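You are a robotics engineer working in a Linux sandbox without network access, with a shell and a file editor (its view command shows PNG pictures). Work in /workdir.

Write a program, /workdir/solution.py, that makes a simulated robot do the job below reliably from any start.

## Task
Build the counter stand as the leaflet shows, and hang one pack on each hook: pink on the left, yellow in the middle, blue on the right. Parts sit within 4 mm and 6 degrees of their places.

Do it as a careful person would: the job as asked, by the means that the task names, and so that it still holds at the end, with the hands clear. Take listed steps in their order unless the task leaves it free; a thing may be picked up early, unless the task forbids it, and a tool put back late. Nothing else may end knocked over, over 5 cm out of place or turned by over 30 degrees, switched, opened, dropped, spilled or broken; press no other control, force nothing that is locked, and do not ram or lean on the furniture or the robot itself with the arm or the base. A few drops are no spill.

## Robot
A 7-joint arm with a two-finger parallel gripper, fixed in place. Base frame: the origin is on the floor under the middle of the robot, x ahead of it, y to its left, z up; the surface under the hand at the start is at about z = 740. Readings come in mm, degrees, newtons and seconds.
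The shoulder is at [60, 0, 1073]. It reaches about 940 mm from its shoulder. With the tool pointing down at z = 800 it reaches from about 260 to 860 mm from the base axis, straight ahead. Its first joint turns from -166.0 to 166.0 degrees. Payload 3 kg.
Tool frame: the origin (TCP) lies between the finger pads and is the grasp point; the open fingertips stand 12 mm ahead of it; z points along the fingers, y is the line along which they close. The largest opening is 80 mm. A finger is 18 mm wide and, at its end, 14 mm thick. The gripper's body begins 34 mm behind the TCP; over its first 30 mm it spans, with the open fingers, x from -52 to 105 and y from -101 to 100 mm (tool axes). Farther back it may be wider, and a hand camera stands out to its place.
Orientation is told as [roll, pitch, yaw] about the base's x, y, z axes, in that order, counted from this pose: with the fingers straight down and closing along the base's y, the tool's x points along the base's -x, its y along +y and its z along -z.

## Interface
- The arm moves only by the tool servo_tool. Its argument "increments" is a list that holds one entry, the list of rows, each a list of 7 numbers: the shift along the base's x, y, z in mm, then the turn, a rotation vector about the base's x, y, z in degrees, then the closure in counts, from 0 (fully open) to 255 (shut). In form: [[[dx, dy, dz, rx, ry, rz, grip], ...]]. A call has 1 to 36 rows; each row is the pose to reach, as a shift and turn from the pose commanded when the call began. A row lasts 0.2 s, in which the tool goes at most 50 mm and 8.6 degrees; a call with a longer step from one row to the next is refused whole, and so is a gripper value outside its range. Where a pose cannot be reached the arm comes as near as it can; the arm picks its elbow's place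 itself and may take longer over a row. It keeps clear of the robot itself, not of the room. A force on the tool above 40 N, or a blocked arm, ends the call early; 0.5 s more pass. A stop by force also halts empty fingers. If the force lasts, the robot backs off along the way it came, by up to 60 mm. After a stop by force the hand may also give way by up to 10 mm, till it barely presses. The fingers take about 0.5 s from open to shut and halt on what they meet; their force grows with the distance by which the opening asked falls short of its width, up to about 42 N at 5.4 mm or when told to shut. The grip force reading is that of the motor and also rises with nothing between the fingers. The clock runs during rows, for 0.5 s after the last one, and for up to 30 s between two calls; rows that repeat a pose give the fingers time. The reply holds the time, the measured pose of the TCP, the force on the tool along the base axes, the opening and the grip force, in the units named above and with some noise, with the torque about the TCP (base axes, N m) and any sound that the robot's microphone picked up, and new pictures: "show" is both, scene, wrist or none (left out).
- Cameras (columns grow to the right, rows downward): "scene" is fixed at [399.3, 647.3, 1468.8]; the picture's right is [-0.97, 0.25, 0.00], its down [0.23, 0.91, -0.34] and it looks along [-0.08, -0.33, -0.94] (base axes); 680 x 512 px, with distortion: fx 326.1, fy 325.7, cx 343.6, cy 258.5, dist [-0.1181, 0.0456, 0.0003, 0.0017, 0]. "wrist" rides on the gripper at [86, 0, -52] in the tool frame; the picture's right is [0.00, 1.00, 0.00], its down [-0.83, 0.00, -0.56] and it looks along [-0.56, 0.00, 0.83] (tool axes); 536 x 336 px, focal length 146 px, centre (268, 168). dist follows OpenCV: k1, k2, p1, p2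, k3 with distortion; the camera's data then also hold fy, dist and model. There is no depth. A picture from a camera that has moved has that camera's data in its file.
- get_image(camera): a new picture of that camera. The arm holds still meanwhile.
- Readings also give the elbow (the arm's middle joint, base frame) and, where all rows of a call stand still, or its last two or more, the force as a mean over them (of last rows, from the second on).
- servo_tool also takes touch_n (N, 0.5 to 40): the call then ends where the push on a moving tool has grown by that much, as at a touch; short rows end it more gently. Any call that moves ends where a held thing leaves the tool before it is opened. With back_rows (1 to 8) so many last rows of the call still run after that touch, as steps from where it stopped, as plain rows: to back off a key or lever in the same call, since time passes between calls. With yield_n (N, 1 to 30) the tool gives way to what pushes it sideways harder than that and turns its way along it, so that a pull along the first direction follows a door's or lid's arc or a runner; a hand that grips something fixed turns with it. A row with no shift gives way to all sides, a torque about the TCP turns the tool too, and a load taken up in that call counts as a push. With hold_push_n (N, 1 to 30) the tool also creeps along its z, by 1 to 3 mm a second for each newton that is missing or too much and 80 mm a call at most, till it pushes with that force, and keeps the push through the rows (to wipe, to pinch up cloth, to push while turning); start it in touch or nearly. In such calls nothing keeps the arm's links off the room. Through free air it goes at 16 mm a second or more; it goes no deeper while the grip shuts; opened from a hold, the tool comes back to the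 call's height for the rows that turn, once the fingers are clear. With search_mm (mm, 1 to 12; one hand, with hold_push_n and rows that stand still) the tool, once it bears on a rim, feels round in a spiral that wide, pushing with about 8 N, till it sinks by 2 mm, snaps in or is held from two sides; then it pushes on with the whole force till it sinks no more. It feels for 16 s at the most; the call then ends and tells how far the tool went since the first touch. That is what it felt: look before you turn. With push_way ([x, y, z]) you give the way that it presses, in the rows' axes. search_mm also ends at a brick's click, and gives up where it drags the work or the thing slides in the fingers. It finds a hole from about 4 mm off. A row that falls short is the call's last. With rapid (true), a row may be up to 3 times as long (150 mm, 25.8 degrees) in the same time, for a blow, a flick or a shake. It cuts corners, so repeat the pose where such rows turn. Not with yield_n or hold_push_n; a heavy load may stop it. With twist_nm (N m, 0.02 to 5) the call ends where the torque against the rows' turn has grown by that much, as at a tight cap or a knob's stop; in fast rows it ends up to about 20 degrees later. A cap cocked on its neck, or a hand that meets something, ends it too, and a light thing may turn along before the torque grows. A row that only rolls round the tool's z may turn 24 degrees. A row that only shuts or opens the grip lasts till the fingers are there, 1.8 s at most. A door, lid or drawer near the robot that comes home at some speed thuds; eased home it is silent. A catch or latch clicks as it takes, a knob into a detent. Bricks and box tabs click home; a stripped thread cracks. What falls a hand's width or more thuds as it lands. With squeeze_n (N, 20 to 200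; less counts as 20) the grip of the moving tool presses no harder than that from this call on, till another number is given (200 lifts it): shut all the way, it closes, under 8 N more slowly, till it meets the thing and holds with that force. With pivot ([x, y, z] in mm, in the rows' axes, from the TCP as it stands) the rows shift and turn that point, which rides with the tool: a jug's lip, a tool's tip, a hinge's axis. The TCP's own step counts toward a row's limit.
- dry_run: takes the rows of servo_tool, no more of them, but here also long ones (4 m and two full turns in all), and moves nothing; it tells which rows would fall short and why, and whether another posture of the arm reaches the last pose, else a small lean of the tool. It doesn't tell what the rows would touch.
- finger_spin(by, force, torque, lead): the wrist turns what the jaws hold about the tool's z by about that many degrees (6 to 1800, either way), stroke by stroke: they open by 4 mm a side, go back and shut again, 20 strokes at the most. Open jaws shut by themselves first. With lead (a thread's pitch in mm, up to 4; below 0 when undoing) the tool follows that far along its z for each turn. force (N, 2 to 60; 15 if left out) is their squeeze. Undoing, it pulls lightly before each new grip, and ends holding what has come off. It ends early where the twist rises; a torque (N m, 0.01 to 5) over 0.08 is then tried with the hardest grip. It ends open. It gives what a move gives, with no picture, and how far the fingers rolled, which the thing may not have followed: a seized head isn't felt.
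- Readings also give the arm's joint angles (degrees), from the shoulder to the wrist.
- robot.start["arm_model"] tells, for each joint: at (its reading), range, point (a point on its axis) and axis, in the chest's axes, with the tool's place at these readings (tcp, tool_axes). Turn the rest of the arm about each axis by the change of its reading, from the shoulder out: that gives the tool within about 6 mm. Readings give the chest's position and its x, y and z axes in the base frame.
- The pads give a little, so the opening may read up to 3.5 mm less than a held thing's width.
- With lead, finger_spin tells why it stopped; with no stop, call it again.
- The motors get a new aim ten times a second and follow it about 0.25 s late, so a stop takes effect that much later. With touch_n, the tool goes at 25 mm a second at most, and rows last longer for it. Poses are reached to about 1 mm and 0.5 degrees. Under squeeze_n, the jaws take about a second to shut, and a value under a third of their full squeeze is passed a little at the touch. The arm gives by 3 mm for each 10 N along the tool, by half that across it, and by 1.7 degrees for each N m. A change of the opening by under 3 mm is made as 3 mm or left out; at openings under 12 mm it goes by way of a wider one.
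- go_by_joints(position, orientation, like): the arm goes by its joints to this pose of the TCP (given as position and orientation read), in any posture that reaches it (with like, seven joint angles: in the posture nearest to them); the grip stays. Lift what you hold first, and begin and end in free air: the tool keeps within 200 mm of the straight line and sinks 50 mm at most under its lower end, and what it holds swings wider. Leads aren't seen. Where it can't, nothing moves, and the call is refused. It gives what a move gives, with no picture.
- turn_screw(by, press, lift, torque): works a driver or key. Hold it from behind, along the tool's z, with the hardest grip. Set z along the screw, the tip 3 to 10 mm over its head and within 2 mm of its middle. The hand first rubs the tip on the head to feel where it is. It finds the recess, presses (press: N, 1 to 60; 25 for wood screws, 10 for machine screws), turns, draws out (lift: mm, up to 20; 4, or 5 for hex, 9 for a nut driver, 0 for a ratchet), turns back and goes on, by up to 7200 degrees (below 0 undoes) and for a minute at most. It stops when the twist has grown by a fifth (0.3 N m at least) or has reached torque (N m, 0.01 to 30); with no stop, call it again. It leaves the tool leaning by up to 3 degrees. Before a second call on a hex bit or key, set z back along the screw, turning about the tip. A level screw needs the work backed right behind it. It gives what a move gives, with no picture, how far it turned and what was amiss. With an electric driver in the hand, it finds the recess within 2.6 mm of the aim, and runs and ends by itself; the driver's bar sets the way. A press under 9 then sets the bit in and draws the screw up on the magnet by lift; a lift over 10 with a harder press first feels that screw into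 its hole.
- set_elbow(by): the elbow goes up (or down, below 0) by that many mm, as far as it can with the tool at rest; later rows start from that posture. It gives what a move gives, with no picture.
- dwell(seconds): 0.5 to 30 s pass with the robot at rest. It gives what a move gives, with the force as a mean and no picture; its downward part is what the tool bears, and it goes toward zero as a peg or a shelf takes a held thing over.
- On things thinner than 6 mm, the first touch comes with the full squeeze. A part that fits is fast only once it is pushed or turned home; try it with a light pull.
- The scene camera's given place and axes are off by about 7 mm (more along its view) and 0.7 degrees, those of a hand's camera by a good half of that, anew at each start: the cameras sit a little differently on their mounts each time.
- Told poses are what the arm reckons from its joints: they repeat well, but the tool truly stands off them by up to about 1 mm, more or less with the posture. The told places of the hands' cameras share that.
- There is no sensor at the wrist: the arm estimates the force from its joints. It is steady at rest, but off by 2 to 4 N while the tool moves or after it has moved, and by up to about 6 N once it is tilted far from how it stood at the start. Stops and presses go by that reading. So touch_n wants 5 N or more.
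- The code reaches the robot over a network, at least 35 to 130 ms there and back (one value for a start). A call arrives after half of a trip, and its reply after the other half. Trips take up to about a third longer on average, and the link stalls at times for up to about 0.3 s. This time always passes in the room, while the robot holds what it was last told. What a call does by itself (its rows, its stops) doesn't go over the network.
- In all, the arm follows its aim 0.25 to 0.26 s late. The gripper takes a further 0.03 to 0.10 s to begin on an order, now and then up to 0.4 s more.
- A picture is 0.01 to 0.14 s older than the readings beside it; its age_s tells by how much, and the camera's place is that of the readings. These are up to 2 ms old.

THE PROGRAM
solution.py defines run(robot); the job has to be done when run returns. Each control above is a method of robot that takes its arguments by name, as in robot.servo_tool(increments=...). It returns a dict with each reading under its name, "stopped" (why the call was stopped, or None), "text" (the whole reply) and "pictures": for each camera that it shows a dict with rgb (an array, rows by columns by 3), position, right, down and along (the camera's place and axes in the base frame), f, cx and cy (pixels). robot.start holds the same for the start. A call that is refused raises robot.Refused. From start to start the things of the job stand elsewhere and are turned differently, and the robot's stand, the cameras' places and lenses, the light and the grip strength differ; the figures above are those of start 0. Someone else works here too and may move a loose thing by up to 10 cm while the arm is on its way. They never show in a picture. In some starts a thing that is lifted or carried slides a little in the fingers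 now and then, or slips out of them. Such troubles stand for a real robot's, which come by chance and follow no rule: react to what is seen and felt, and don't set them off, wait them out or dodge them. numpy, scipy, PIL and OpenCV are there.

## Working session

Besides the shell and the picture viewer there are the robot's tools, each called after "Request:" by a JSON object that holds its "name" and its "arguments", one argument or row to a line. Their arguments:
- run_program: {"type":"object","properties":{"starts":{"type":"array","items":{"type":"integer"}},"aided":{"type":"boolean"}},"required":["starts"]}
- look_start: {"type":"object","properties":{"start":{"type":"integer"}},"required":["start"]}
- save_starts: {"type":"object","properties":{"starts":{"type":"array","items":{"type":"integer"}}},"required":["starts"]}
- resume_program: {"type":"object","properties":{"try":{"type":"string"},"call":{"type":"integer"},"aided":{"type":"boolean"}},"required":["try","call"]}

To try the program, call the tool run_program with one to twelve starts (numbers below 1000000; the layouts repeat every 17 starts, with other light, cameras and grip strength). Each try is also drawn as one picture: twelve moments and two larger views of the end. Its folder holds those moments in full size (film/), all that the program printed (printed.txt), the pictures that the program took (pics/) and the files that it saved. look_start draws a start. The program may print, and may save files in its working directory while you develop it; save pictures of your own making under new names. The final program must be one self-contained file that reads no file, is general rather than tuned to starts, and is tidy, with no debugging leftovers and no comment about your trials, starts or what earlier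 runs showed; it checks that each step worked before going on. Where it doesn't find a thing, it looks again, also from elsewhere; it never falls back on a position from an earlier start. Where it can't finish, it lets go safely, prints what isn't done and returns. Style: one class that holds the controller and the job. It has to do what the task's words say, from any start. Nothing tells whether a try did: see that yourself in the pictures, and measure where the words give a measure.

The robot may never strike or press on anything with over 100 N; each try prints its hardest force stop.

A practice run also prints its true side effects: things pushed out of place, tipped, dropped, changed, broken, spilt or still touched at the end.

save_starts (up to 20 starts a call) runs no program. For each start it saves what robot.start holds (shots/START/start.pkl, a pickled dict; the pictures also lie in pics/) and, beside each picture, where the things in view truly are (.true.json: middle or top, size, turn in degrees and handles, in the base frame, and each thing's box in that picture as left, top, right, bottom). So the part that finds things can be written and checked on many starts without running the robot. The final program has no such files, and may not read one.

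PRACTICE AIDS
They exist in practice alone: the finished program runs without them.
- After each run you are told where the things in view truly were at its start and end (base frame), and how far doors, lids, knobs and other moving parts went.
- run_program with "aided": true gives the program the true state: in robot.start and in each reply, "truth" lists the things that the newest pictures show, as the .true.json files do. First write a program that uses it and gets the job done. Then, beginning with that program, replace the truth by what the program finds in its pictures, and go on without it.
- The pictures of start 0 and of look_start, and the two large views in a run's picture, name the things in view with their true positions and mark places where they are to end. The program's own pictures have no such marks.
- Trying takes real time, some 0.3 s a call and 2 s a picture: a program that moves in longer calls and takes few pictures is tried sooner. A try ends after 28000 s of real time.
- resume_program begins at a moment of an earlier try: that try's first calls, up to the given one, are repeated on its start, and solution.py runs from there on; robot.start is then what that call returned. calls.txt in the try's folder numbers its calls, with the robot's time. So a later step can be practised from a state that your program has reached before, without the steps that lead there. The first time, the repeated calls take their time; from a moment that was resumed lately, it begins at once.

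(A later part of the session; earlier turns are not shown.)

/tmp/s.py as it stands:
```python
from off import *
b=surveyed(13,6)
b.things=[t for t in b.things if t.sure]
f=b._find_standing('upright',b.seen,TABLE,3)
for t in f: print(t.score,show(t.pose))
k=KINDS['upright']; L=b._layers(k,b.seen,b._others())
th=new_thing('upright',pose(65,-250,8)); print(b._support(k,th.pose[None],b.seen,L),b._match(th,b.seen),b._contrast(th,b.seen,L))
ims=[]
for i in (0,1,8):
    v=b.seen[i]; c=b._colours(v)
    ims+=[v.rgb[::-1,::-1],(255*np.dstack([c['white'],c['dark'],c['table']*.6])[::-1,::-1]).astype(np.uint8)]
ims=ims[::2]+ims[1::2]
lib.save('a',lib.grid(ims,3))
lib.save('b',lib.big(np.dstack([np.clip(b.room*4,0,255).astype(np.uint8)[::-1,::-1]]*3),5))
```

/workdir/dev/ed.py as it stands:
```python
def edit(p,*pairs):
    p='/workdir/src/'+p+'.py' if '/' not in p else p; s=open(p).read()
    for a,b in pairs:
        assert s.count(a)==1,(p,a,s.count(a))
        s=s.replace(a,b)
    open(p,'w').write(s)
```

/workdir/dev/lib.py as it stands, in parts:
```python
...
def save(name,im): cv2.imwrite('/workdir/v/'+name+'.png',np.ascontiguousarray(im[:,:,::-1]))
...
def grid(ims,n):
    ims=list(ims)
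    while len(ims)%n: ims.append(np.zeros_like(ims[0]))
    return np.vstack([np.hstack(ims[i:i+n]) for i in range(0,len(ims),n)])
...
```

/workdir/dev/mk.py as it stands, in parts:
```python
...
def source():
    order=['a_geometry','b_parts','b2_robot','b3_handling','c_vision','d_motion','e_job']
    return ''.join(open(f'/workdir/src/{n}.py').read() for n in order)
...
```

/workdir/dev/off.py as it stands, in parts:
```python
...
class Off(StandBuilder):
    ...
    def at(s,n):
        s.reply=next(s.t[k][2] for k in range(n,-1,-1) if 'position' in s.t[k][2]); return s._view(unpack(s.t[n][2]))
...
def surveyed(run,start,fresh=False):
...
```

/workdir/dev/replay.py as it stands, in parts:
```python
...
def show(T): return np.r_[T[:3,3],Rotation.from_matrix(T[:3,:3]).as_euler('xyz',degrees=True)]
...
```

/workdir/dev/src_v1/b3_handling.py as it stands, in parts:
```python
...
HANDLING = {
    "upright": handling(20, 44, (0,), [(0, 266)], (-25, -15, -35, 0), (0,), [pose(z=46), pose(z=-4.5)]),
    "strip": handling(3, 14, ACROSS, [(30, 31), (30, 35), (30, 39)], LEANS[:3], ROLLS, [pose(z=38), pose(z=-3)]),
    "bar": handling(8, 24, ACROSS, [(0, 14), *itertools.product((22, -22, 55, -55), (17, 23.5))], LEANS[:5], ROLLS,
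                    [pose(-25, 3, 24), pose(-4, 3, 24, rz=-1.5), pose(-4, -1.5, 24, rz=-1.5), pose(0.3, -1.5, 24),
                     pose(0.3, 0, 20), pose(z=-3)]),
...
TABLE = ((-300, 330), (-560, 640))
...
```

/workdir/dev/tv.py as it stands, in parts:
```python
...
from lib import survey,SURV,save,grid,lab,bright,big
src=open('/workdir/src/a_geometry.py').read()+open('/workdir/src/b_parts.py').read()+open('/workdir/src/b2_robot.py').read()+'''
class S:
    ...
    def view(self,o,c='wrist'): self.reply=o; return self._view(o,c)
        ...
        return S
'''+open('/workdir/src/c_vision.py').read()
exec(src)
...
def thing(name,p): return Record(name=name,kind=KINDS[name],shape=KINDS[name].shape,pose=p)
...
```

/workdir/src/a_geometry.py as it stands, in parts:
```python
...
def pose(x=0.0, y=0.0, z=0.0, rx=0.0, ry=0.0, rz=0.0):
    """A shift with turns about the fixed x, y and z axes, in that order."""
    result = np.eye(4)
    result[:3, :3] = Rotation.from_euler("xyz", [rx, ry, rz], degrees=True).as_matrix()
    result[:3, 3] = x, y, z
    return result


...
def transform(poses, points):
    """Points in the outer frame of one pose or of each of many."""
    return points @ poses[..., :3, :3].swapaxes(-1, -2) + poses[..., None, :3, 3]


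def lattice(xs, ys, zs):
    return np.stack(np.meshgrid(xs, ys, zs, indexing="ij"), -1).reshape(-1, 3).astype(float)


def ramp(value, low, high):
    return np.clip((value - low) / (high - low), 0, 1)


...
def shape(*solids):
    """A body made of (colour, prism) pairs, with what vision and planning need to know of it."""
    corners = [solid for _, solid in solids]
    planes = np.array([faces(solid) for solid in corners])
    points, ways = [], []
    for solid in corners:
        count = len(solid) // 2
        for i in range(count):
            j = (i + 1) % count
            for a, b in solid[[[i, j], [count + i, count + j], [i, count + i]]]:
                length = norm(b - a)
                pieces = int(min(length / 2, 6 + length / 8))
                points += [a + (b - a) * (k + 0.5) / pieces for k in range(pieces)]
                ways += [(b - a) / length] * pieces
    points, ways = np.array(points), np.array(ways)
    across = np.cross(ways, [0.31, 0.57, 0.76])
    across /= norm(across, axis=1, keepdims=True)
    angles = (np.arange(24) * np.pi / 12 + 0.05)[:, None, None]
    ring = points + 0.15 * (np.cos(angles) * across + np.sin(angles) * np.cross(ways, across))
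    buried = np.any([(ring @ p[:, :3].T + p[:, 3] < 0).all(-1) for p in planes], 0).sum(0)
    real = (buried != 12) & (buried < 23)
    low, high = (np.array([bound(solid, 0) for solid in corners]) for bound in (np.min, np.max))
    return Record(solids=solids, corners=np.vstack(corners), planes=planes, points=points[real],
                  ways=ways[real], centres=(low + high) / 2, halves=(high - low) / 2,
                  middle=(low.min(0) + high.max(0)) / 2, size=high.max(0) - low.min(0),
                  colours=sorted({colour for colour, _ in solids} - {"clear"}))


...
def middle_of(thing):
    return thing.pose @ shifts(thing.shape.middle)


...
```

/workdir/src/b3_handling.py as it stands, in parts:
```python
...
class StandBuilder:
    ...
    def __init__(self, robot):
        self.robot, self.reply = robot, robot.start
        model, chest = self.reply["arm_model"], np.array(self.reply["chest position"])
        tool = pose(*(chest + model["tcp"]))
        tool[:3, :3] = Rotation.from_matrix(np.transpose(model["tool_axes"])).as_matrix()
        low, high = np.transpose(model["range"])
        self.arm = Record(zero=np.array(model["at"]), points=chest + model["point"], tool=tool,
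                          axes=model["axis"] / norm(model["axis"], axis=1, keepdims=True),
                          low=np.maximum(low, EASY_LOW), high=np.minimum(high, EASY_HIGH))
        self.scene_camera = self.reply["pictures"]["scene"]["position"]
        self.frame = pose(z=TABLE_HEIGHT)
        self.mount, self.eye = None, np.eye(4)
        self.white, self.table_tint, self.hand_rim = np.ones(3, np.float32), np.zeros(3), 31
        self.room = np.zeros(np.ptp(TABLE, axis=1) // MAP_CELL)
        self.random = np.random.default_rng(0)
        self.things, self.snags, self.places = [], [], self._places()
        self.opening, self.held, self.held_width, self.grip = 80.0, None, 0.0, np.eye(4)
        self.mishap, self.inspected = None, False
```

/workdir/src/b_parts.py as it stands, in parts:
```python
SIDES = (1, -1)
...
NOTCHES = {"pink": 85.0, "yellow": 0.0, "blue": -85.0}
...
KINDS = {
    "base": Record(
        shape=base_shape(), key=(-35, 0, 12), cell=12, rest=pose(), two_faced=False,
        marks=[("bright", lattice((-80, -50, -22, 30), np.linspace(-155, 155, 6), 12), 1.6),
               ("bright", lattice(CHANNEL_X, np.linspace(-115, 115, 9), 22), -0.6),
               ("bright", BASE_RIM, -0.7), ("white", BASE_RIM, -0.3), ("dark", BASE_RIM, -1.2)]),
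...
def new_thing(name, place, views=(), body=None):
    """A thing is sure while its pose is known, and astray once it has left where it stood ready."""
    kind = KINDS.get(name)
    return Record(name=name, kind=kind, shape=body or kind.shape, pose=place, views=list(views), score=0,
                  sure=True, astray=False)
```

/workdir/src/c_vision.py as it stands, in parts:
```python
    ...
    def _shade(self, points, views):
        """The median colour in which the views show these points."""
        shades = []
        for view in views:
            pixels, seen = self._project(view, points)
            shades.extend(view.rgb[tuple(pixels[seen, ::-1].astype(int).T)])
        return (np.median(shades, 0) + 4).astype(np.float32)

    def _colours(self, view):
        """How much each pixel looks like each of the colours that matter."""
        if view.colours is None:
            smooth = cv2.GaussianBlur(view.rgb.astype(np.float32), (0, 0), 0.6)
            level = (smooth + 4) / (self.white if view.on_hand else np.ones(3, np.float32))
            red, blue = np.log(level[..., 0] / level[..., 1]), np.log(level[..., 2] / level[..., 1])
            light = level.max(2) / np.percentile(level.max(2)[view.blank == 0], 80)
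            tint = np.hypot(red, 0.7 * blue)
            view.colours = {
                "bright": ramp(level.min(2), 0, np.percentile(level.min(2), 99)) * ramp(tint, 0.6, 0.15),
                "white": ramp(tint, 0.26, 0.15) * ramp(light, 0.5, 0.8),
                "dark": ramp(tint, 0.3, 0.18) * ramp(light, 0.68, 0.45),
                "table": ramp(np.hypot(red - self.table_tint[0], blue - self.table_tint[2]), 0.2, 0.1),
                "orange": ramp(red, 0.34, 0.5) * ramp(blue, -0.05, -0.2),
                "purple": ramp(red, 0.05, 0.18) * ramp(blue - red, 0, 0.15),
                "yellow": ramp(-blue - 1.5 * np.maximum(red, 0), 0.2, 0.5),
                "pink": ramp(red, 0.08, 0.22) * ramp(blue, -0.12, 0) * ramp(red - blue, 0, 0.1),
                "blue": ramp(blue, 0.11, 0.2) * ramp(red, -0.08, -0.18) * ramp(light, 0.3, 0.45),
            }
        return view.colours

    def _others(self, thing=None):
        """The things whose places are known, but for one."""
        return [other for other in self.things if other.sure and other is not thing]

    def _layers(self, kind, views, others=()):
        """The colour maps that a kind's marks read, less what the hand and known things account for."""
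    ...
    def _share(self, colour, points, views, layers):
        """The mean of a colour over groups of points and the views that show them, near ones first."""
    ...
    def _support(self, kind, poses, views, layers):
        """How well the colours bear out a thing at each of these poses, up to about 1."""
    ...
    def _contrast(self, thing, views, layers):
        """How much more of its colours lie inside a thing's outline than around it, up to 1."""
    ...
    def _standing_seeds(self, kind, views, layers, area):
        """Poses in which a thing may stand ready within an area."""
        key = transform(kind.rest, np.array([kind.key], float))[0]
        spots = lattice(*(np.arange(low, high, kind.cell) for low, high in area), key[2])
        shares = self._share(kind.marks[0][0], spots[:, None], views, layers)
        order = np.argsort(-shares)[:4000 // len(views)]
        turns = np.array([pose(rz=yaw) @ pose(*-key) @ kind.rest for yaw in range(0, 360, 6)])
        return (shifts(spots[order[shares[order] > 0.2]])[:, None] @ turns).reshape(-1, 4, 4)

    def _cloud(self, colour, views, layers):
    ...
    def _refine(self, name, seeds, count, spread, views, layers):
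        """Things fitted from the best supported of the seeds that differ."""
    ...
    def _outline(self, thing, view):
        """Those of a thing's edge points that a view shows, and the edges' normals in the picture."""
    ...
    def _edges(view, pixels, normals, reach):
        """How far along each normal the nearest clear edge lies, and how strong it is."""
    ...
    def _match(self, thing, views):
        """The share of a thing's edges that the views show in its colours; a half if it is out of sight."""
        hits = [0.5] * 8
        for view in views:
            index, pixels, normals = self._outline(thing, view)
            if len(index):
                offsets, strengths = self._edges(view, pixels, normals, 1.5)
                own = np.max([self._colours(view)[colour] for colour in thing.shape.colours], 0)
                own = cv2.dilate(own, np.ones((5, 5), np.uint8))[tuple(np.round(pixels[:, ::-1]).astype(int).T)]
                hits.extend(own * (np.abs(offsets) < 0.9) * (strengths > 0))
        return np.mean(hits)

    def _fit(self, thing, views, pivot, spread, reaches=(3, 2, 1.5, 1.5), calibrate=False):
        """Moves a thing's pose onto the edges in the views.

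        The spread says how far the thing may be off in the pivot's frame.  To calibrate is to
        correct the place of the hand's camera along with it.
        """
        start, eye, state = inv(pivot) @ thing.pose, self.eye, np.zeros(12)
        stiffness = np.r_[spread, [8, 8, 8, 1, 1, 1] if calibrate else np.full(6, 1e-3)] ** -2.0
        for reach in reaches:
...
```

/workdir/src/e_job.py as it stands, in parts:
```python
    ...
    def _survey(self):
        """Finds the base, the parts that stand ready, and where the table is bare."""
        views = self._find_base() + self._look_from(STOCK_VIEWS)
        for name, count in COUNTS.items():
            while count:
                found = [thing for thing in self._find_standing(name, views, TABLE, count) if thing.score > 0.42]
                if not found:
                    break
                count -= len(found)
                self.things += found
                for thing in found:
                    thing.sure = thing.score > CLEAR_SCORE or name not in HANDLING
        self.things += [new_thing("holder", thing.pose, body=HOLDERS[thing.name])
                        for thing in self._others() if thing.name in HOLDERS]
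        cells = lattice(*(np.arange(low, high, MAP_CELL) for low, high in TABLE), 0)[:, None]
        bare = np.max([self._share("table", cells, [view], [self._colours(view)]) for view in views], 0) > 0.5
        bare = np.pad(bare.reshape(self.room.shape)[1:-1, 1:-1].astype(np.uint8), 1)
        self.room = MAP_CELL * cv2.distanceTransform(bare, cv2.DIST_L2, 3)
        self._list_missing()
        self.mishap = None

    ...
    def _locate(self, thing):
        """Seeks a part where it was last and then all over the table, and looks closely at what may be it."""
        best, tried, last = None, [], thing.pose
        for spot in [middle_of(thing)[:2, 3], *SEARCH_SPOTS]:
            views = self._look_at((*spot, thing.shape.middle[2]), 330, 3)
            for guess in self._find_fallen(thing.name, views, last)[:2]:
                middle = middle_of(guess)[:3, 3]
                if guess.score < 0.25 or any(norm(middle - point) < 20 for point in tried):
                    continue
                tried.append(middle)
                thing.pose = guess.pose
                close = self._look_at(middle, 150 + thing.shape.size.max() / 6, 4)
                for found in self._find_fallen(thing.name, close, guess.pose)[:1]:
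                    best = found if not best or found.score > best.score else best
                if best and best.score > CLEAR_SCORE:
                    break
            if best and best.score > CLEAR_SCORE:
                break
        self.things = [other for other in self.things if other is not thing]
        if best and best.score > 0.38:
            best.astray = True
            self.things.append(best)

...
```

View /workdir/v/a.png

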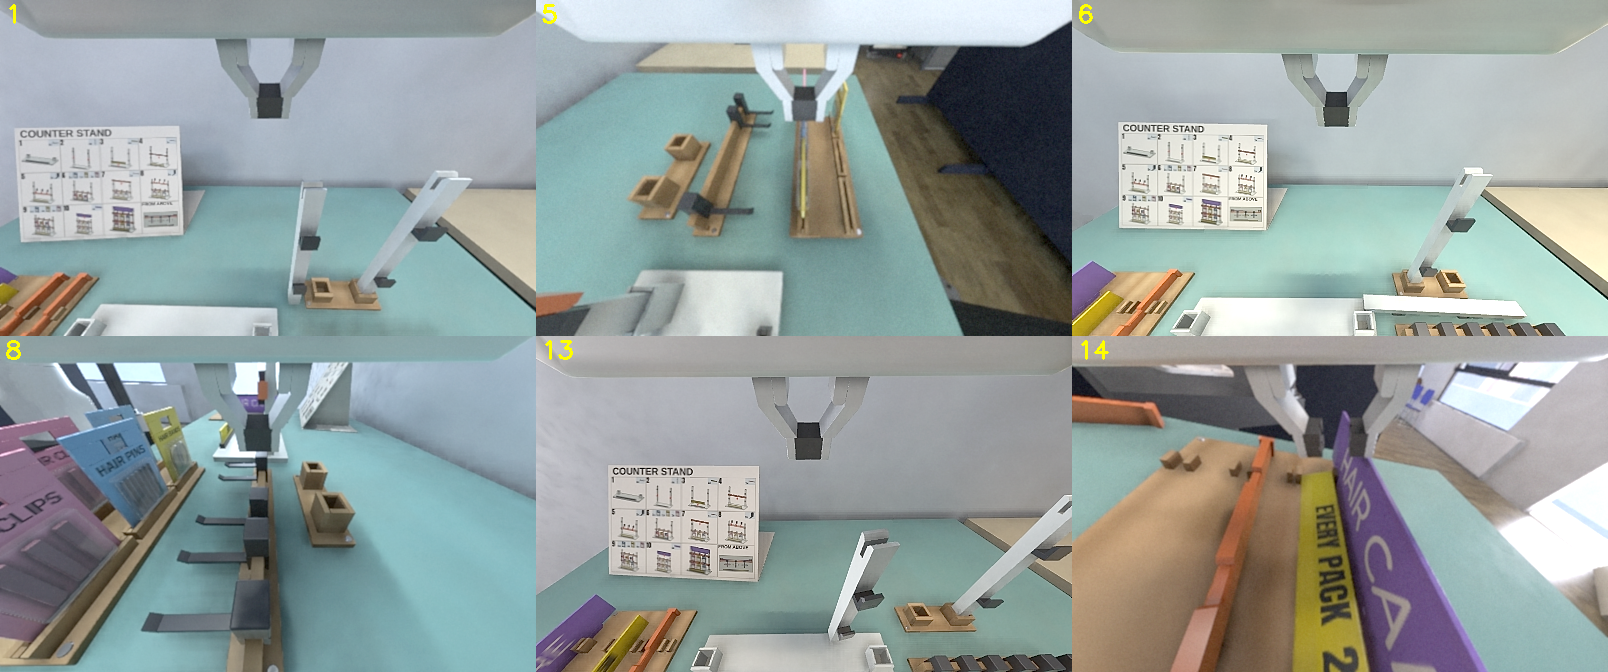

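```bash
cd /workdir/dev; export OMP_NUM_THREADS=1; cat > py <<'E'
#!/bin/bash
# runs a script from stdin with the dev modules importable
cd /workdir/dev; OMP_NUM_THREADS=1 exec python3 - "$@"
E
chmod +x py; ./py < /tmp/s.py
```

```text
0.21569493915826166 [-279.5  -62.5    6.8   -0.3    0.2  -42.9]
0.2047901432949084 [-110.8  602.4    8.3    0.1    0.1   34.1]
0.1911547416529386 [-289.3   -9.4    9.     0.1    0.1   83.2]
[0.7] 0.7755245431375516 0.4496649743618739
```

View /workdir/v/a.png

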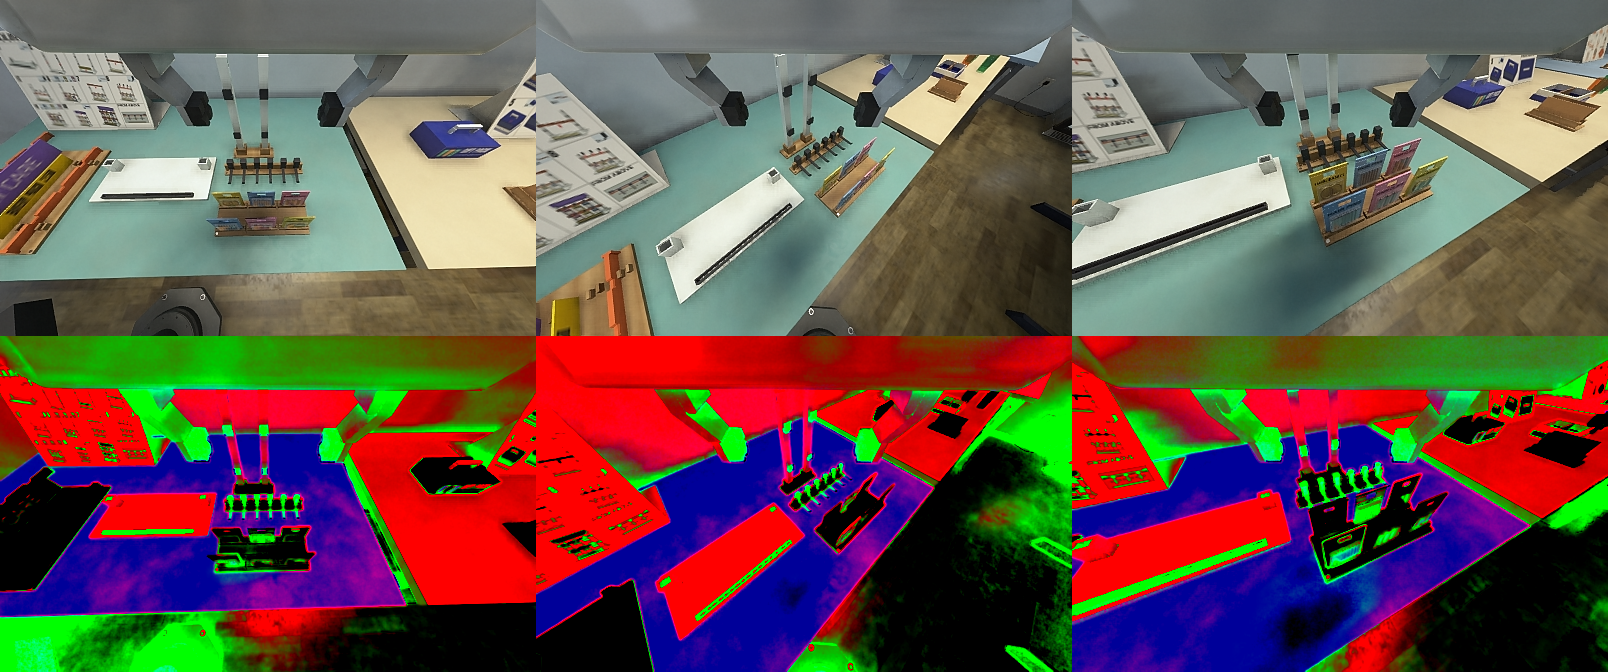

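```bash
cd /workdir/dev; ./py <<'E'
from ed import edit
edit('c_vision',('''        shares = self._share(kind.marks[0][0], spots[:, None], views, layers)
        order = np.argsort(-shares)[:4000 // len(views)]
''','''        shares = self._share(kind.marks[0][0], spots[:, None], views, layers)
        spots, shares = spots[shares > 0.2], shares[shares > 0.2]
        ring = 8 * kind.cell * lattice(SIDES, SIDES, 0)
        order = np.argsort(0.7 * self._share(kind.marks[0][0], spots[:, None] + ring, views, layers) - shares)
'''),('spots[order[shares[order] > 0.2]])','spots[order[:6000 // len(views)]])'),
('''            view.colours = {
''','''            table = ramp(np.hypot(red - self.table_tint[0], blue - self.table_tint[2]), 0.2, 0.1)
            view.colours = {
                "table": table,
'''),('''                "table": ramp(np.hypot(red - self.table_tint[0], blue - self.table_tint[2]), 0.2, 0.1),
''',''),('ramp(light, 0.5, 0.8),','ramp(light, 0.5, 0.8) * (1 - table),'))
edit('b3_handling',('np.zeros(3), 31','np.full(3, np.inf), 31'))
edit('e_job',('thing.sure = thing.score > CLEAR_SCORE or name not in HANDLING','thing.sure = max(thing.score, self._match(thing, views) - 0.1) > 0.47 or name not in HANDLING'),
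('thing.shape.middle[2]), 330, 3)','thing.shape.middle[2]), 300 + thing.shape.size[2] / 4, 3)'),('if thing.score > 0.42]','if thing.score > 0.38]'))
E
export OMP_NUM_THREADS=1; (python3 off.py 13:1 13:2 13:3 13:5 13:6 13:7 12:9 > /tmp/o1 2>&1 & python3 off.py 13:8 13:10 13:11 13:12 13:13 13:14 12:4 > /tmp/o2 2>&1; wait); cat /tmp/o1 /tmp/o2 | sed 's#/0\.[0-9]*##g; s/0\.//g' | cut -c1-170
./py <<'E'
from off import *
import re
# match statistics at hover / put / after
for run,start in ((13,2),(13,10),(13,3)):
    b=surveyed(run,start); out=[]
    log=open(f'/workdir/runs/{run:03d}_start{start}/log.txt').read().split('\n'); n=None
    st={}
    for l in log:
        m=re.match(r'  #(\d+) photo',l)
        if m: n=int(m.group(1))
        m=re.match(r'    fit (\w+) (held)? ?[\d.]+ \[([^\]]*)\]',l)
        if m:
            v=b.at(n); P=pose(*map(float,m.group(3).split())); name=m.group(1)
            near=[t for t in b.things if t.name==name and norm(t.pose[:3,3]-P[:3,3])<8]
            th=near[0] if near else new_thing(name,P); th.pose=P
            if not near and not m.group(2): b.things.append(th)
            b._fit(th,[v],middle_of(th),(1,1,1,.5,.5,.5)); r=b._match(th,[v]); keep=th.pose
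            th.pose=pose(25,25,0)@P; b._fit(th,[v],middle_of(th),(3,3,1,.5,1,2),(5,3,2,1.5,1.5)); w=b._match(th,[v]); th.pose=keep
            key=name[:2]+('H' if m.group(2) else 'p' if abs(P[1,3])<150 and -100<P[0,3]<10 else 's')
            st.setdefault(key,[]).append((r,w))
            if key[-1]=='s': b.things=[t for t in b.things if t is not th]
    print(start,' '.join('%s %.2f/%.2f'%(k,min(x[0] for x in v),max(x[1] for x in v)) for k,v in st.items()))
E
```

```text
1 [741.5  -       45. ] base 80 83 le72 he44 st83 ba80 ba79 up61 up57 pi71 pi70 ye63 ye59 bl55 bl54 ho73 ho69 ho68 ho65 ho61 ho54 18s
2 [747  -         ] base 79 82 le69 he63 st89 ba76 ba48 up66 up66 pi70 pi69 ye64 ye54 bl57 bl53 ho74 ho70 ho66 ho66 ho62 ho55 18s
3 [741.4          - ] base 64 79 le66 he63 st70 ba76 ba74 up61 up58 pi71 pi71 ye62 ye55 bl56 bl54 ho72 ho69 ho64 ho64 ho64 ho58 18s
5 [747          45.1] base 69 70 le69 he50 st78 ba74 ba73 up58 up53 pi70 pi70 ye63 ye54 bl55 bl54 ho67 ho64 ho61 ho60 ho58 ho51 18s
6 [746  -       44.9] base 68 84 le70 he57 st92 ba87 ba45 up50 up49 pi70 pi67 ye71 ye65 bl48 ho76 ho71 ho69 ho68 ho67 ho64 bl00? 19s
7 [741.  -     45.] base 78 81 le70 he55 st84 ba78 ba78 up60 up57 pi75 pi74 ye64 ye61 bl53 bl53 ho72 ho70 ho67 ho65 ho59 ho59 18s
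9 [739.6          45. ] base 74 76 le63 he73 st87 ba74 ba43 up63 up60 pi70 pi70 ye60 ye56 bl53 bl53 ho70 ho67 ho63 ho63 ho56 ho52 19s
8 [749          45. ] base 72 81 le71 he73 st82 ba85 ba42 up64 up60 pi73 pi67 ye64 ye59 bl57 bl53 ho70 ho69 ho65 ho64 ho62 ho53 20s
10 [748  -   -   45. ] base 79 83 le70 he60 st91 ba74 ba44 up63 up61 pi76 pi69 ye66 ye61 bl56 bl55 ho73 ho70 ho66 ho66 ho59 ho56 20s
11 [739.9          45. ] base 89 81 le66 he55 st87 ba78 ba77 up68 up66 pi74 pi70 ye65 ye61 bl54 bl52 ho75 ho71 ho70 ho66 ho63 ho58 19s
12 [741.2          44.9] base 78 71 le69 he65 st70 ba83 ba79 up65 up62 pi73 pi70 ye62 ye55 bl58 bl53 ho72 ho67 ho65 ho63 ho57 ho56 19s
13 [747          45. ] base 69 84 le68 he69 st87 ba89 ba84 up66 up62 pi74 pi73 ye70 ye64 bl57 bl55 ho78 ho73 ho72 ho70 ho65 ho63 18s
14 [744          45. ] base 67 74 le66 he60 st39? ba82 ba72 up65 up63 pi73 pi70 ye62 ye54 bl54 bl54 ho71 ho68 ho64 ho63 ho58 ho55 18s
4 [748  -         ] base 82 84 le70 he56 st83 ba78 ba77 up58 up54 pi74 pi70 ye63 ye58 bl56 bl53 ho74 ho70 ho66 ho65 ho61 ho57 19s
2 ups 0.87/0.41 upH 0.90/0.55 upp 0.76/0.60 sts 0.94/0.04 stH 0.52/0.06 stp 0.80/0.05 bas 0.87/0.02 baH 0.85/0.04 bap 0.40/0.05 hos 0.80/0.36 hoH 0.73/0.38 hop 0.77/0.34 bls 0.35/0.02 blH 0.41/0.05 blp 0.34/0.03 pis 0.64/0.02 piH 0.52/0.21 pip 0.58/0.23 yes 0.40/0.02 yeH 0.40/0.04 yep 0.24/0.03 hes 0.84/0.05 heH 0.39/0.06 hep 0.69/0.05
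10 ups 0.89/0.46 upH 0.90/0.64 upp 0.76/0.77 sts 0.97/0.05 stH 0.74/0.06 stp 0.90/0.05 bas 0.90/0.04 baH 0.89/0.06 bap 0.63/0.06 hos 0.81/0.32 hoH 0.81/0.53 hop 0.57/0.31 bls 0.40/0.02 blH 0.39/0.06 blp 0.33/0.02 pis 0.49/0.03 piH 0.48/0.22 pip 0.56/0.26 yes 0.56/0.03 yeH 0.41/0.04 yep 0.34/0.03 hes 0.87/0.04 heH 0.71/0.06 hep 0.91/0.04
3 ups 0.81/0.40 upH 0.84/0.53 upp 0.68/0.65 sts 0.93/0.05 stH 0.88/0.07 stp 0.89/0.04 bas 0.88/0.03 baH 0.74/0.04 bap 0.45/0.12 hos 0.78/0.38 hoH 0.74/0.39 hop 0.43/0.30 bls 0.26/0.02 blH 0.29/0.03 blp 0.35/0.02 pis 0.75/0.02 piH 0.50/0.23 pip 0.58/0.17 yes 0.35/0.02 yeH 0.47/0.04 yep 0.22/0.03 hes 0.85/0.05 heH 0.14/0.07 hep 0.47/0.04
```

```bash
cd /workdir/dev; ./py <<'E'
from ed import edit
edit('a_geometry',('''    points, ways = [], []
    for solid in corners:
''','''    points, ways, shades = [], [], []
    for colour, solid in solids:
'''),('''                ways += [(b - a) / length] * pieces
''','''                ways += [(b - a) / length] * pieces
                shades += [colour] * pieces
'''),('''    return Record(solids=solids, corners=np.vstack(corners), planes=planes, points=points[real],
                  ways=ways[real], centres''','''    return Record(solids=solids, corners=np.vstack(corners), planes=planes, points=points[real], ways=ways[real],
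                  shades=np.array(shades)[real], centres'''))
s=open('/workdir/src/c_vision.py').read()
i=s.index('        hits = [0.5] * 8'); j=s.index('    def _fit(')
s=s[:i]+'''        hits = {colour: [0.5] * 6 for colour in thing.shape.colours}
        for view in views:
            index, pixels, normals = self._outline(thing, view)
            if len(index):
                offsets, strengths = self._edges(view, pixels, normals, 1.5)
                spots = tuple(np.round(pixels[:, ::-1]).astype(int).T)
                for colour in hits:
                    own = cv2.dilate(self._colours(view)[colour], np.ones((5, 5), np.uint8))[spots]
                    hits[colour].extend((own * (np.abs(offsets) < 0.9) * (strengths > 0))[thing.shape.shades[index] == colour])
        return np.mean([np.mean(values) for values in hits.values()])

'''+s[j:]
open('/workdir/src/c_vision.py','w').write(s)
E
./py <<'E'
from off import *
for run,start in [(13,s) for s in (1,2,3,5,6,7,8,10,11,12,13,14)]+[(12,4),(12,9)]:
    b=surveyed(run,start); out=[]
    for name in ('blue','yellow','pink','header','bar','upright'):
        th=[t for t in b.things if t.name==name and t.sure][0]
        pts=transform(th.pose,[m for m in th.kind.marks if m[0]==('white' if name=='upright' else th.shape.colours[0])][0][1])
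        c=b._shade(pts,b.seen[-2:] if name in NOTCHES or name=='upright' else b.seen[:4])/b.white; out.append(np.log(c/c[1])[[0,2]])
    print(start,(100*b.table_tint[[0,2]]).round(),*[(100*o).round().astype(int) for o in out])
E
```

```text
1 [-28.  -1.] [-30  24] [  7 -73] [39 19] [21 35] [ 63 -41] [-3  2]
2 [-26.  -2.] [-22  25] [  4 -35] [42 19] [26 60] [ 60 -43] [-6  6]
3 [-26.  -1.] [-27  27] [  9 -68] [48 16] [31 59] [ 80 -62] [-3  2]
5 [-26.  -1.] [-25  27] [  8 -71] [40 17] [16 43] [ 75 -63] [-4  3]
6 [-22.  -4.] [-33  26] [  3 -78] [38 16] [33 61] [ 72 -61] [-4 -1]
7 [-27.   0.] [-32  26] [  9 -79] [44 18] [26 48] [ 66 -44] [-2 -1]
8 [-28.  -1.] [-31  27] [  6 -64] [40 18] [26 56] [ 65 -44] [-6  1]
10 [-26.  -1.] [-30  23] [  4 -78] [41 21] [33 62] [ 59 -41] [-6  1]
11 [-28.  -2.] [-33  25] [  6 -71] [37 16] [23 40] [ 60 -48] [-3  0]
12 [-26.  -2.] [-21  21] [  7 -78] [44 16] [28 53] [ 76 -63] [-5  0]
13 [-26.  -2.] [-32  31] [  9 -84] [45 20] [36 64] [ 75 -59] [-6  3]
14 [-25.  -1.] [-25  25] [  9 -72] [38 18] [29 42] [ 76 -62] [-4  0]
4 [-29.  -0.] [-36  29] [  4 -64] [37 23] [30 55] [ 63 -45] [-2  3]
9 [-27.  -3.] [-27  22] [  9 -77] [39 18] [30 54] [ 57 -33] [-4  1]
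```

```bash
cd /workdir/dev; ./py <<'E'
from ed import edit
edit('c_vision',('''            table = ramp(np.hypot(red - self.table_tint[0], blue - self.table_tint[2]), 0.2, 0.1)
''','''            table = ramp(np.hypot(red - self.table_tint[0], blue - self.table_tint[2]) / norm(self.table_tint), 0.6, 0.35)
'''))
edit('b3_handling',('np.full(3, np.inf), 31','np.full(3, 9.0), 31'))
E
./py <<'E'
from off import *
b=surveyed(13,6,True)
print([(t.name[:2],round(t.score,2),show(t.pose)[:3].round().tolist()) for t in b.things if t.name in('blue','upright')])
b.things=[t for t in b.things if t.name not in('blue','holder')]
k=KINDS['blue']; L=b._layers(k,b.seen,b._others())
for P in (pose(-189,-240,8),pose(-131,-320,8)):
    th=new_thing('blue',P); print(b._support(k,th.pose[None],b.seen,L),b._match(th,b.seen),b._contrast(th,b.seen,L))
    sd=b._standing_seeds(k,b.seen,L,TABLE); print(len(sd),np.sort(norm(sd[:,:3,3]-P[:3,3],axis=1))[:3])
for t in b._refine('blue',sd,8,(3,3,1,0,0,4),b.seen,L): print('%.2f'%t.score,show(t.pose))
ims=[]
for i in (0,8,9):
    v=b.seen[i]; c=b._colours(v)
    ims+=[v.rgb[::-1,::-1][90:290,130:430],(255*np.dstack([c['pink'],c['yellow'],c['blue']])[::-1,::-1][90:290,130:430]).astype(np.uint8)]
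lib.save('a',lib.big(lib.grid(ims[::2]+ims[1::2],3),1.6))
E
```

```text
[('up', np.float64(0.58), [66.0, -250.0, 7.0]), ('up', np.float64(0.56), [65.0, -330.0, 7.0]), ('bl', np.float64(0.54), [-189.0, -240.0, 8.0]), ('bl', np.float64(0.41), [-131.0, -320.0, 8.0])]
[0.6] 0.6707574746535662 0.4175942257039263
12540 [1. 1. 1.]
[0.4] 0.5633005272076105 0.3109126925407978
12540 [1. 1. 1.]
0.54 [-189.3 -240.4    8.    -0.     0.2   -0.2]
0.40 [-130.9 -320.5    8.1    0.    -0.1    0.1]
0.22 [-178.1 -238.4    7.9    0.    -0.1 -157. ]
0.15 [-117.7 -324.7    7.6   -0.1    0.   -29.4]
0.25 [-186.7 -198.9    7.7    0.    -0.2  172.7]
0.19 [-180.2 -263.1    9.9   -0.1    0.  -150.4]
0.17 [-117.4 -316.8    7.9    0.     0.1   29.3]
```

View /workdir/v/a.png

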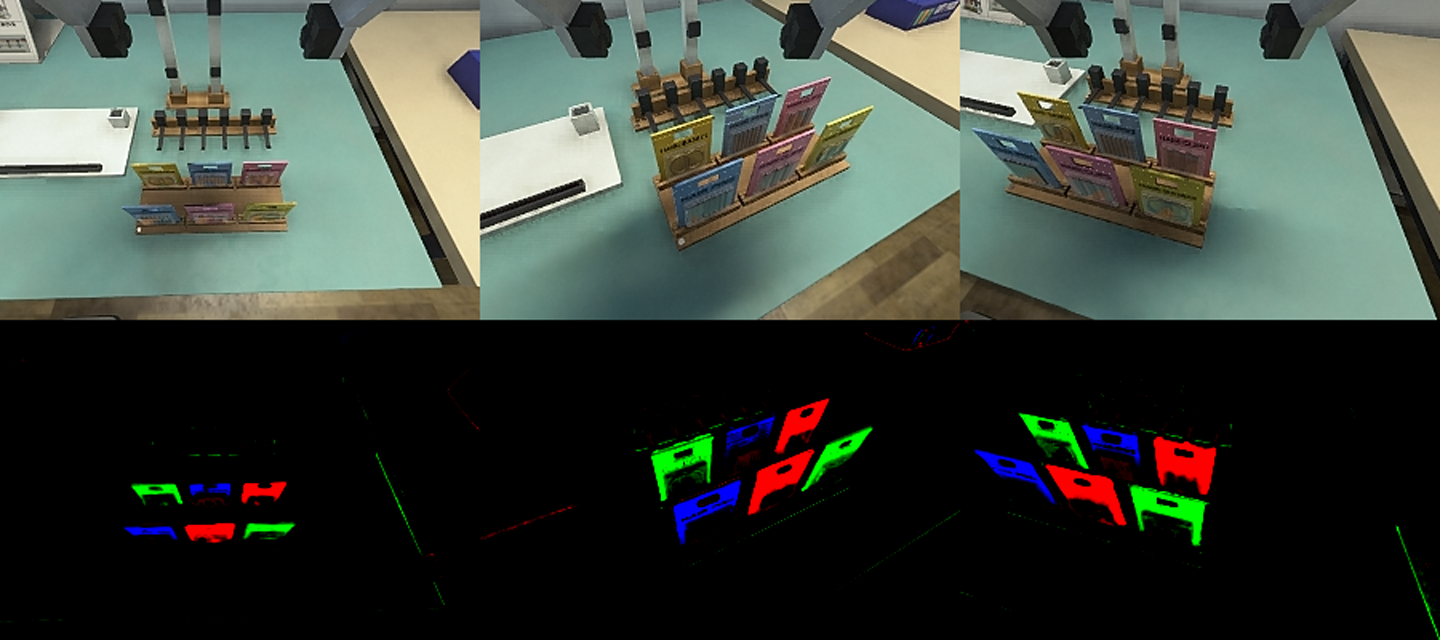

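```bash
cd /workdir/dev; ./py <<'E'
from ed import edit
edit('c_vision',('ramp(blue, 0.11, 0.2) * ramp(red, -0.08, -0.18) * ramp(light, 0.3, 0.45)','ramp(blue, 0.08, 0.17) * ramp(red, -0.04, -0.13) * ramp(light, 0.3, 0.45) * (1 - table)'))
E
cat > ms.py <<'E'
from off import *
import re
for run,start in [(13,int(a)) for a in sys.argv[1:]]:
    b=surveyed(run,start); out=[]
    log=open(f'/workdir/runs/{run:03d}_start{start}/log.txt').read().split('\n'); n=None
    st={}
    for l in log:
        m=re.match(r'  #(\d+) photo',l)
        if m: n=int(m.group(1))
        m=re.match(r'    fit (\w+) (held)? ?[\d.]+ \[([^\]]*)\]',l)
        if m:
            v=b.at(n); P=pose(*map(float,m.group(3).split())); name=m.group(1)
            near=[t for t in b.things if t.name==name and norm(t.pose[:3,3]-P[:3,3])<8]
            th=near[0] if near else new_thing(name,P); th.pose=P
            if not near and not m.group(2): b.things.append(th)
            b._fit(th,[v],middle_of(th),(1,1,1,.5,.5,.5)); r=b._match(th,[v]); keep=th.pose
            th.pose=pose(25,25,0)@P; b._fit(th,[v],middle_of(th),(3,3,1,.5,1,2),(5,3,2,1.5,1.5)); w=b._match(th,[v]); th.pose=keep
            key=name[:2]+('H' if m.group(2) else 'p' if abs(P[1,3])<150 and -100<P[0,3]<10 else 's')
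            st.setdefault(key,[]).append((r,w))
            if key[-1]=='s': b.things=[t for t in b.things if t is not th]
    print(start,' '.join('%s %.2f/%.2f'%(k,min(x[0] for x in v),max(x[1] for x in v)) for k,v in st.items()).replace('0.',''))
E
export OMP_NUM_THREADS=1; (python3 off.py 13:1 13:2 13:3 13:5 13:6 13:7 12:9 > /tmp/o1 2>&1 & python3 off.py 13:8 13:10 13:11 13:12 13:13 13:14 12:4 > /tmp/o2 2>&1; wait); cat /tmp/o1 /tmp/o2 | sed 's/\[.*\]//; s/0\.//g; s/ ho.*ho/ ho/' | cut -c1-170; python3 ms.py 2 10 3 11 12
```

```text
1  base 80 81 le73/94 he44/75 st83/83 ba80/90 ba79/86 up62/84 up57/86 pi72/82 pi71/84 ye68/54 ye64/74 bl66/67 bl63/73 ho53/76 18s
2  base 79 81 le69/89 he63/83 st89/89 ba76/83 ba48/83 up67/91 up66/88 pi72/79 pi72/82 ye68/54 ye59/81 bl66/79 bl63/79 ho55/74 17s
3  base 64 78 le65/91 he63/85 st71/63 ba76/85 ba75/86 up61/88 up59/86 pi72/82 pi71/58 ye66/41 ye60/68 bl64/46 bl63/69 ho59/77 19s
5  base 67 69 le67/91 he50/67 st79/80 ba74/79 ba73/81 up59/77 up54/79 pi71/80 pi71/65 ye66/43 ye60/68 bl63/67 bl63/59 ho51/70 18s
6  base 66 83 le70/96 he57/85 st92/95 ba87/90 ba45/89 up58/89 up56/89 pi72/83 pi68/80 ye75/74 ye69/86 bl61/68 bl51/67 ho64/84 19s
7  base 76 79 le70/90 he55/84 st84/92 ba78/90 ba78/90 up61/83 up57/86 pi77/83 pi75/88 ye68/56 ye65/76 bl65/76 bl63/76 ho59/84 18s
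9  base 71 73 le63/81 he73/79 st87/79 ba74/82 ba43/78 up64/82 up61/81 pi73/71 pi72/88 ye63/34 ye60/66 bl63/56 bl63/64 ho52/74 17s
8  base 68 78 le71/91 he73/75 st82/83 ba85/85 ba42/84 up64/82 up60/83 pi76/68 pi69/82 ye67/47 ye63/72 bl67/76 bl62/71 ho53/74 21s
10  base 78 81 le70/91 he60/86 st91/94 ba74/79 ba44/86 up65/87 up62/88 pi78/84 pi71/87 ye69/56 ye65/77 bl66/72 bl64/71 ho56/82 20s
11  base 88 80 le67/89 he55/79 st87/87 ba78/92 ba76/88 up68/87 up67/90 pi78/92 pi71/89 ye69/59 ye65/77 bl65/73 bl62/78 ho58/81 19s
12  base 77 69 le69/88 he65/84 st68/68 ba83/77 ba79/85 up65/84 up63/87 pi73/76 pi70/55 ye66/46 ye59/64 bl65/67 bl61/43 ho56/74 17s
13  base 68 82 le68/95 he69/86 st87/97 ba89/94 ba85/95 up67/92 up63/93 pi77/90 pi74/90 ye74/71 ye69/91 bl67/80 bl65/80 ho64/92 19s
14  base 67 72 le66/84 he59/69 st39/37? ba81/81 ba72/73 up66/81 up64/84 pi74/69 pi72/78 ye66/46 ye58/68 bl66/71 bl64/61 ho55/69 18s
4  base 82 82 le70/95 he56/86 st83/91 ba78/92 ba77/90 up59/85 up54/85 pi76/84 pi71/87 ye67/43 ye62/75 bl65/71 bl62/74 ho57/77 17s
2 ups 84/22 upH 89/34 upp 77/57 sts 95/03 stH 52/05 stp 80/04 bas 87/02 baH 86/03 bap 40/04 hos 80/35 hoH 73/38 hop 77/34 bls 70/02 blH 69/10 blp 71/03 pis 79/03 piH 79/17 pip 78/21 yes 60/03 yeH 60/05 yep 35/03 hes 85/04 heH 39/05 hep 69/03
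10 ups 85/30 upH 88/39 upp 74/62 sts 98/04 stH 75/05 stp 91/04 bas 91/04 baH 90/05 bap 63/05 hos 81/30 hoH 82/53 hop 55/29 bls 66/02 blH 68/10 blp 65/03 pis 63/03 piH 78/18 pip 73/22 yes 80/03 yeH 63/02 yep 50/04 hes 87/03 heH 71/05 hep 92/03
3 ups 78/22 upH 84/35 upp 73/58 sts 94/04 stH 90/05 stp 90/03 bas 88/02 baH 75/03 bap 45/11 hos 78/37 hoH 74/38 hop 45/30 bls 49/02 blH 54/05 blp 68/03 pis 90/03 piH 79/20 pip 77/20 yes 55/03 yeH 58/02 yep 32/03 hes 86/04 heH 12/06 hep 46/03
11 ups 77/30 upH 82/33 upp 75/71 sts 65/07 stH 58/05 stp 91/04 bas 93/03 baH 81/03 bap 64/17 hos 89/27 hoH 80/65 hop 79/36 bls 67/02 blH 85/09 blp 55/03 pis 79/03 piH 82/16 pip 85/16 yes 70/03 yeH 65/02 yep 24/03 hes 92/04 heH 73/05 hep 91/04
12 bas 75/02 baH 55/03 bap 56/12 ups 81/23 upH 86/34 upp 72/41 sts 75/04 stH 87/06 stp 64/04 hos 77/34 hoH 60/34 hop 63/34 bls 41/03 blH 79/08 blp 55/03 pis 81/03 piH 83/14 pip 80/20 yes 52/07 yeH 73/03 yep 33/03 hes 72/04 heH 90/06 hep 65/04
```

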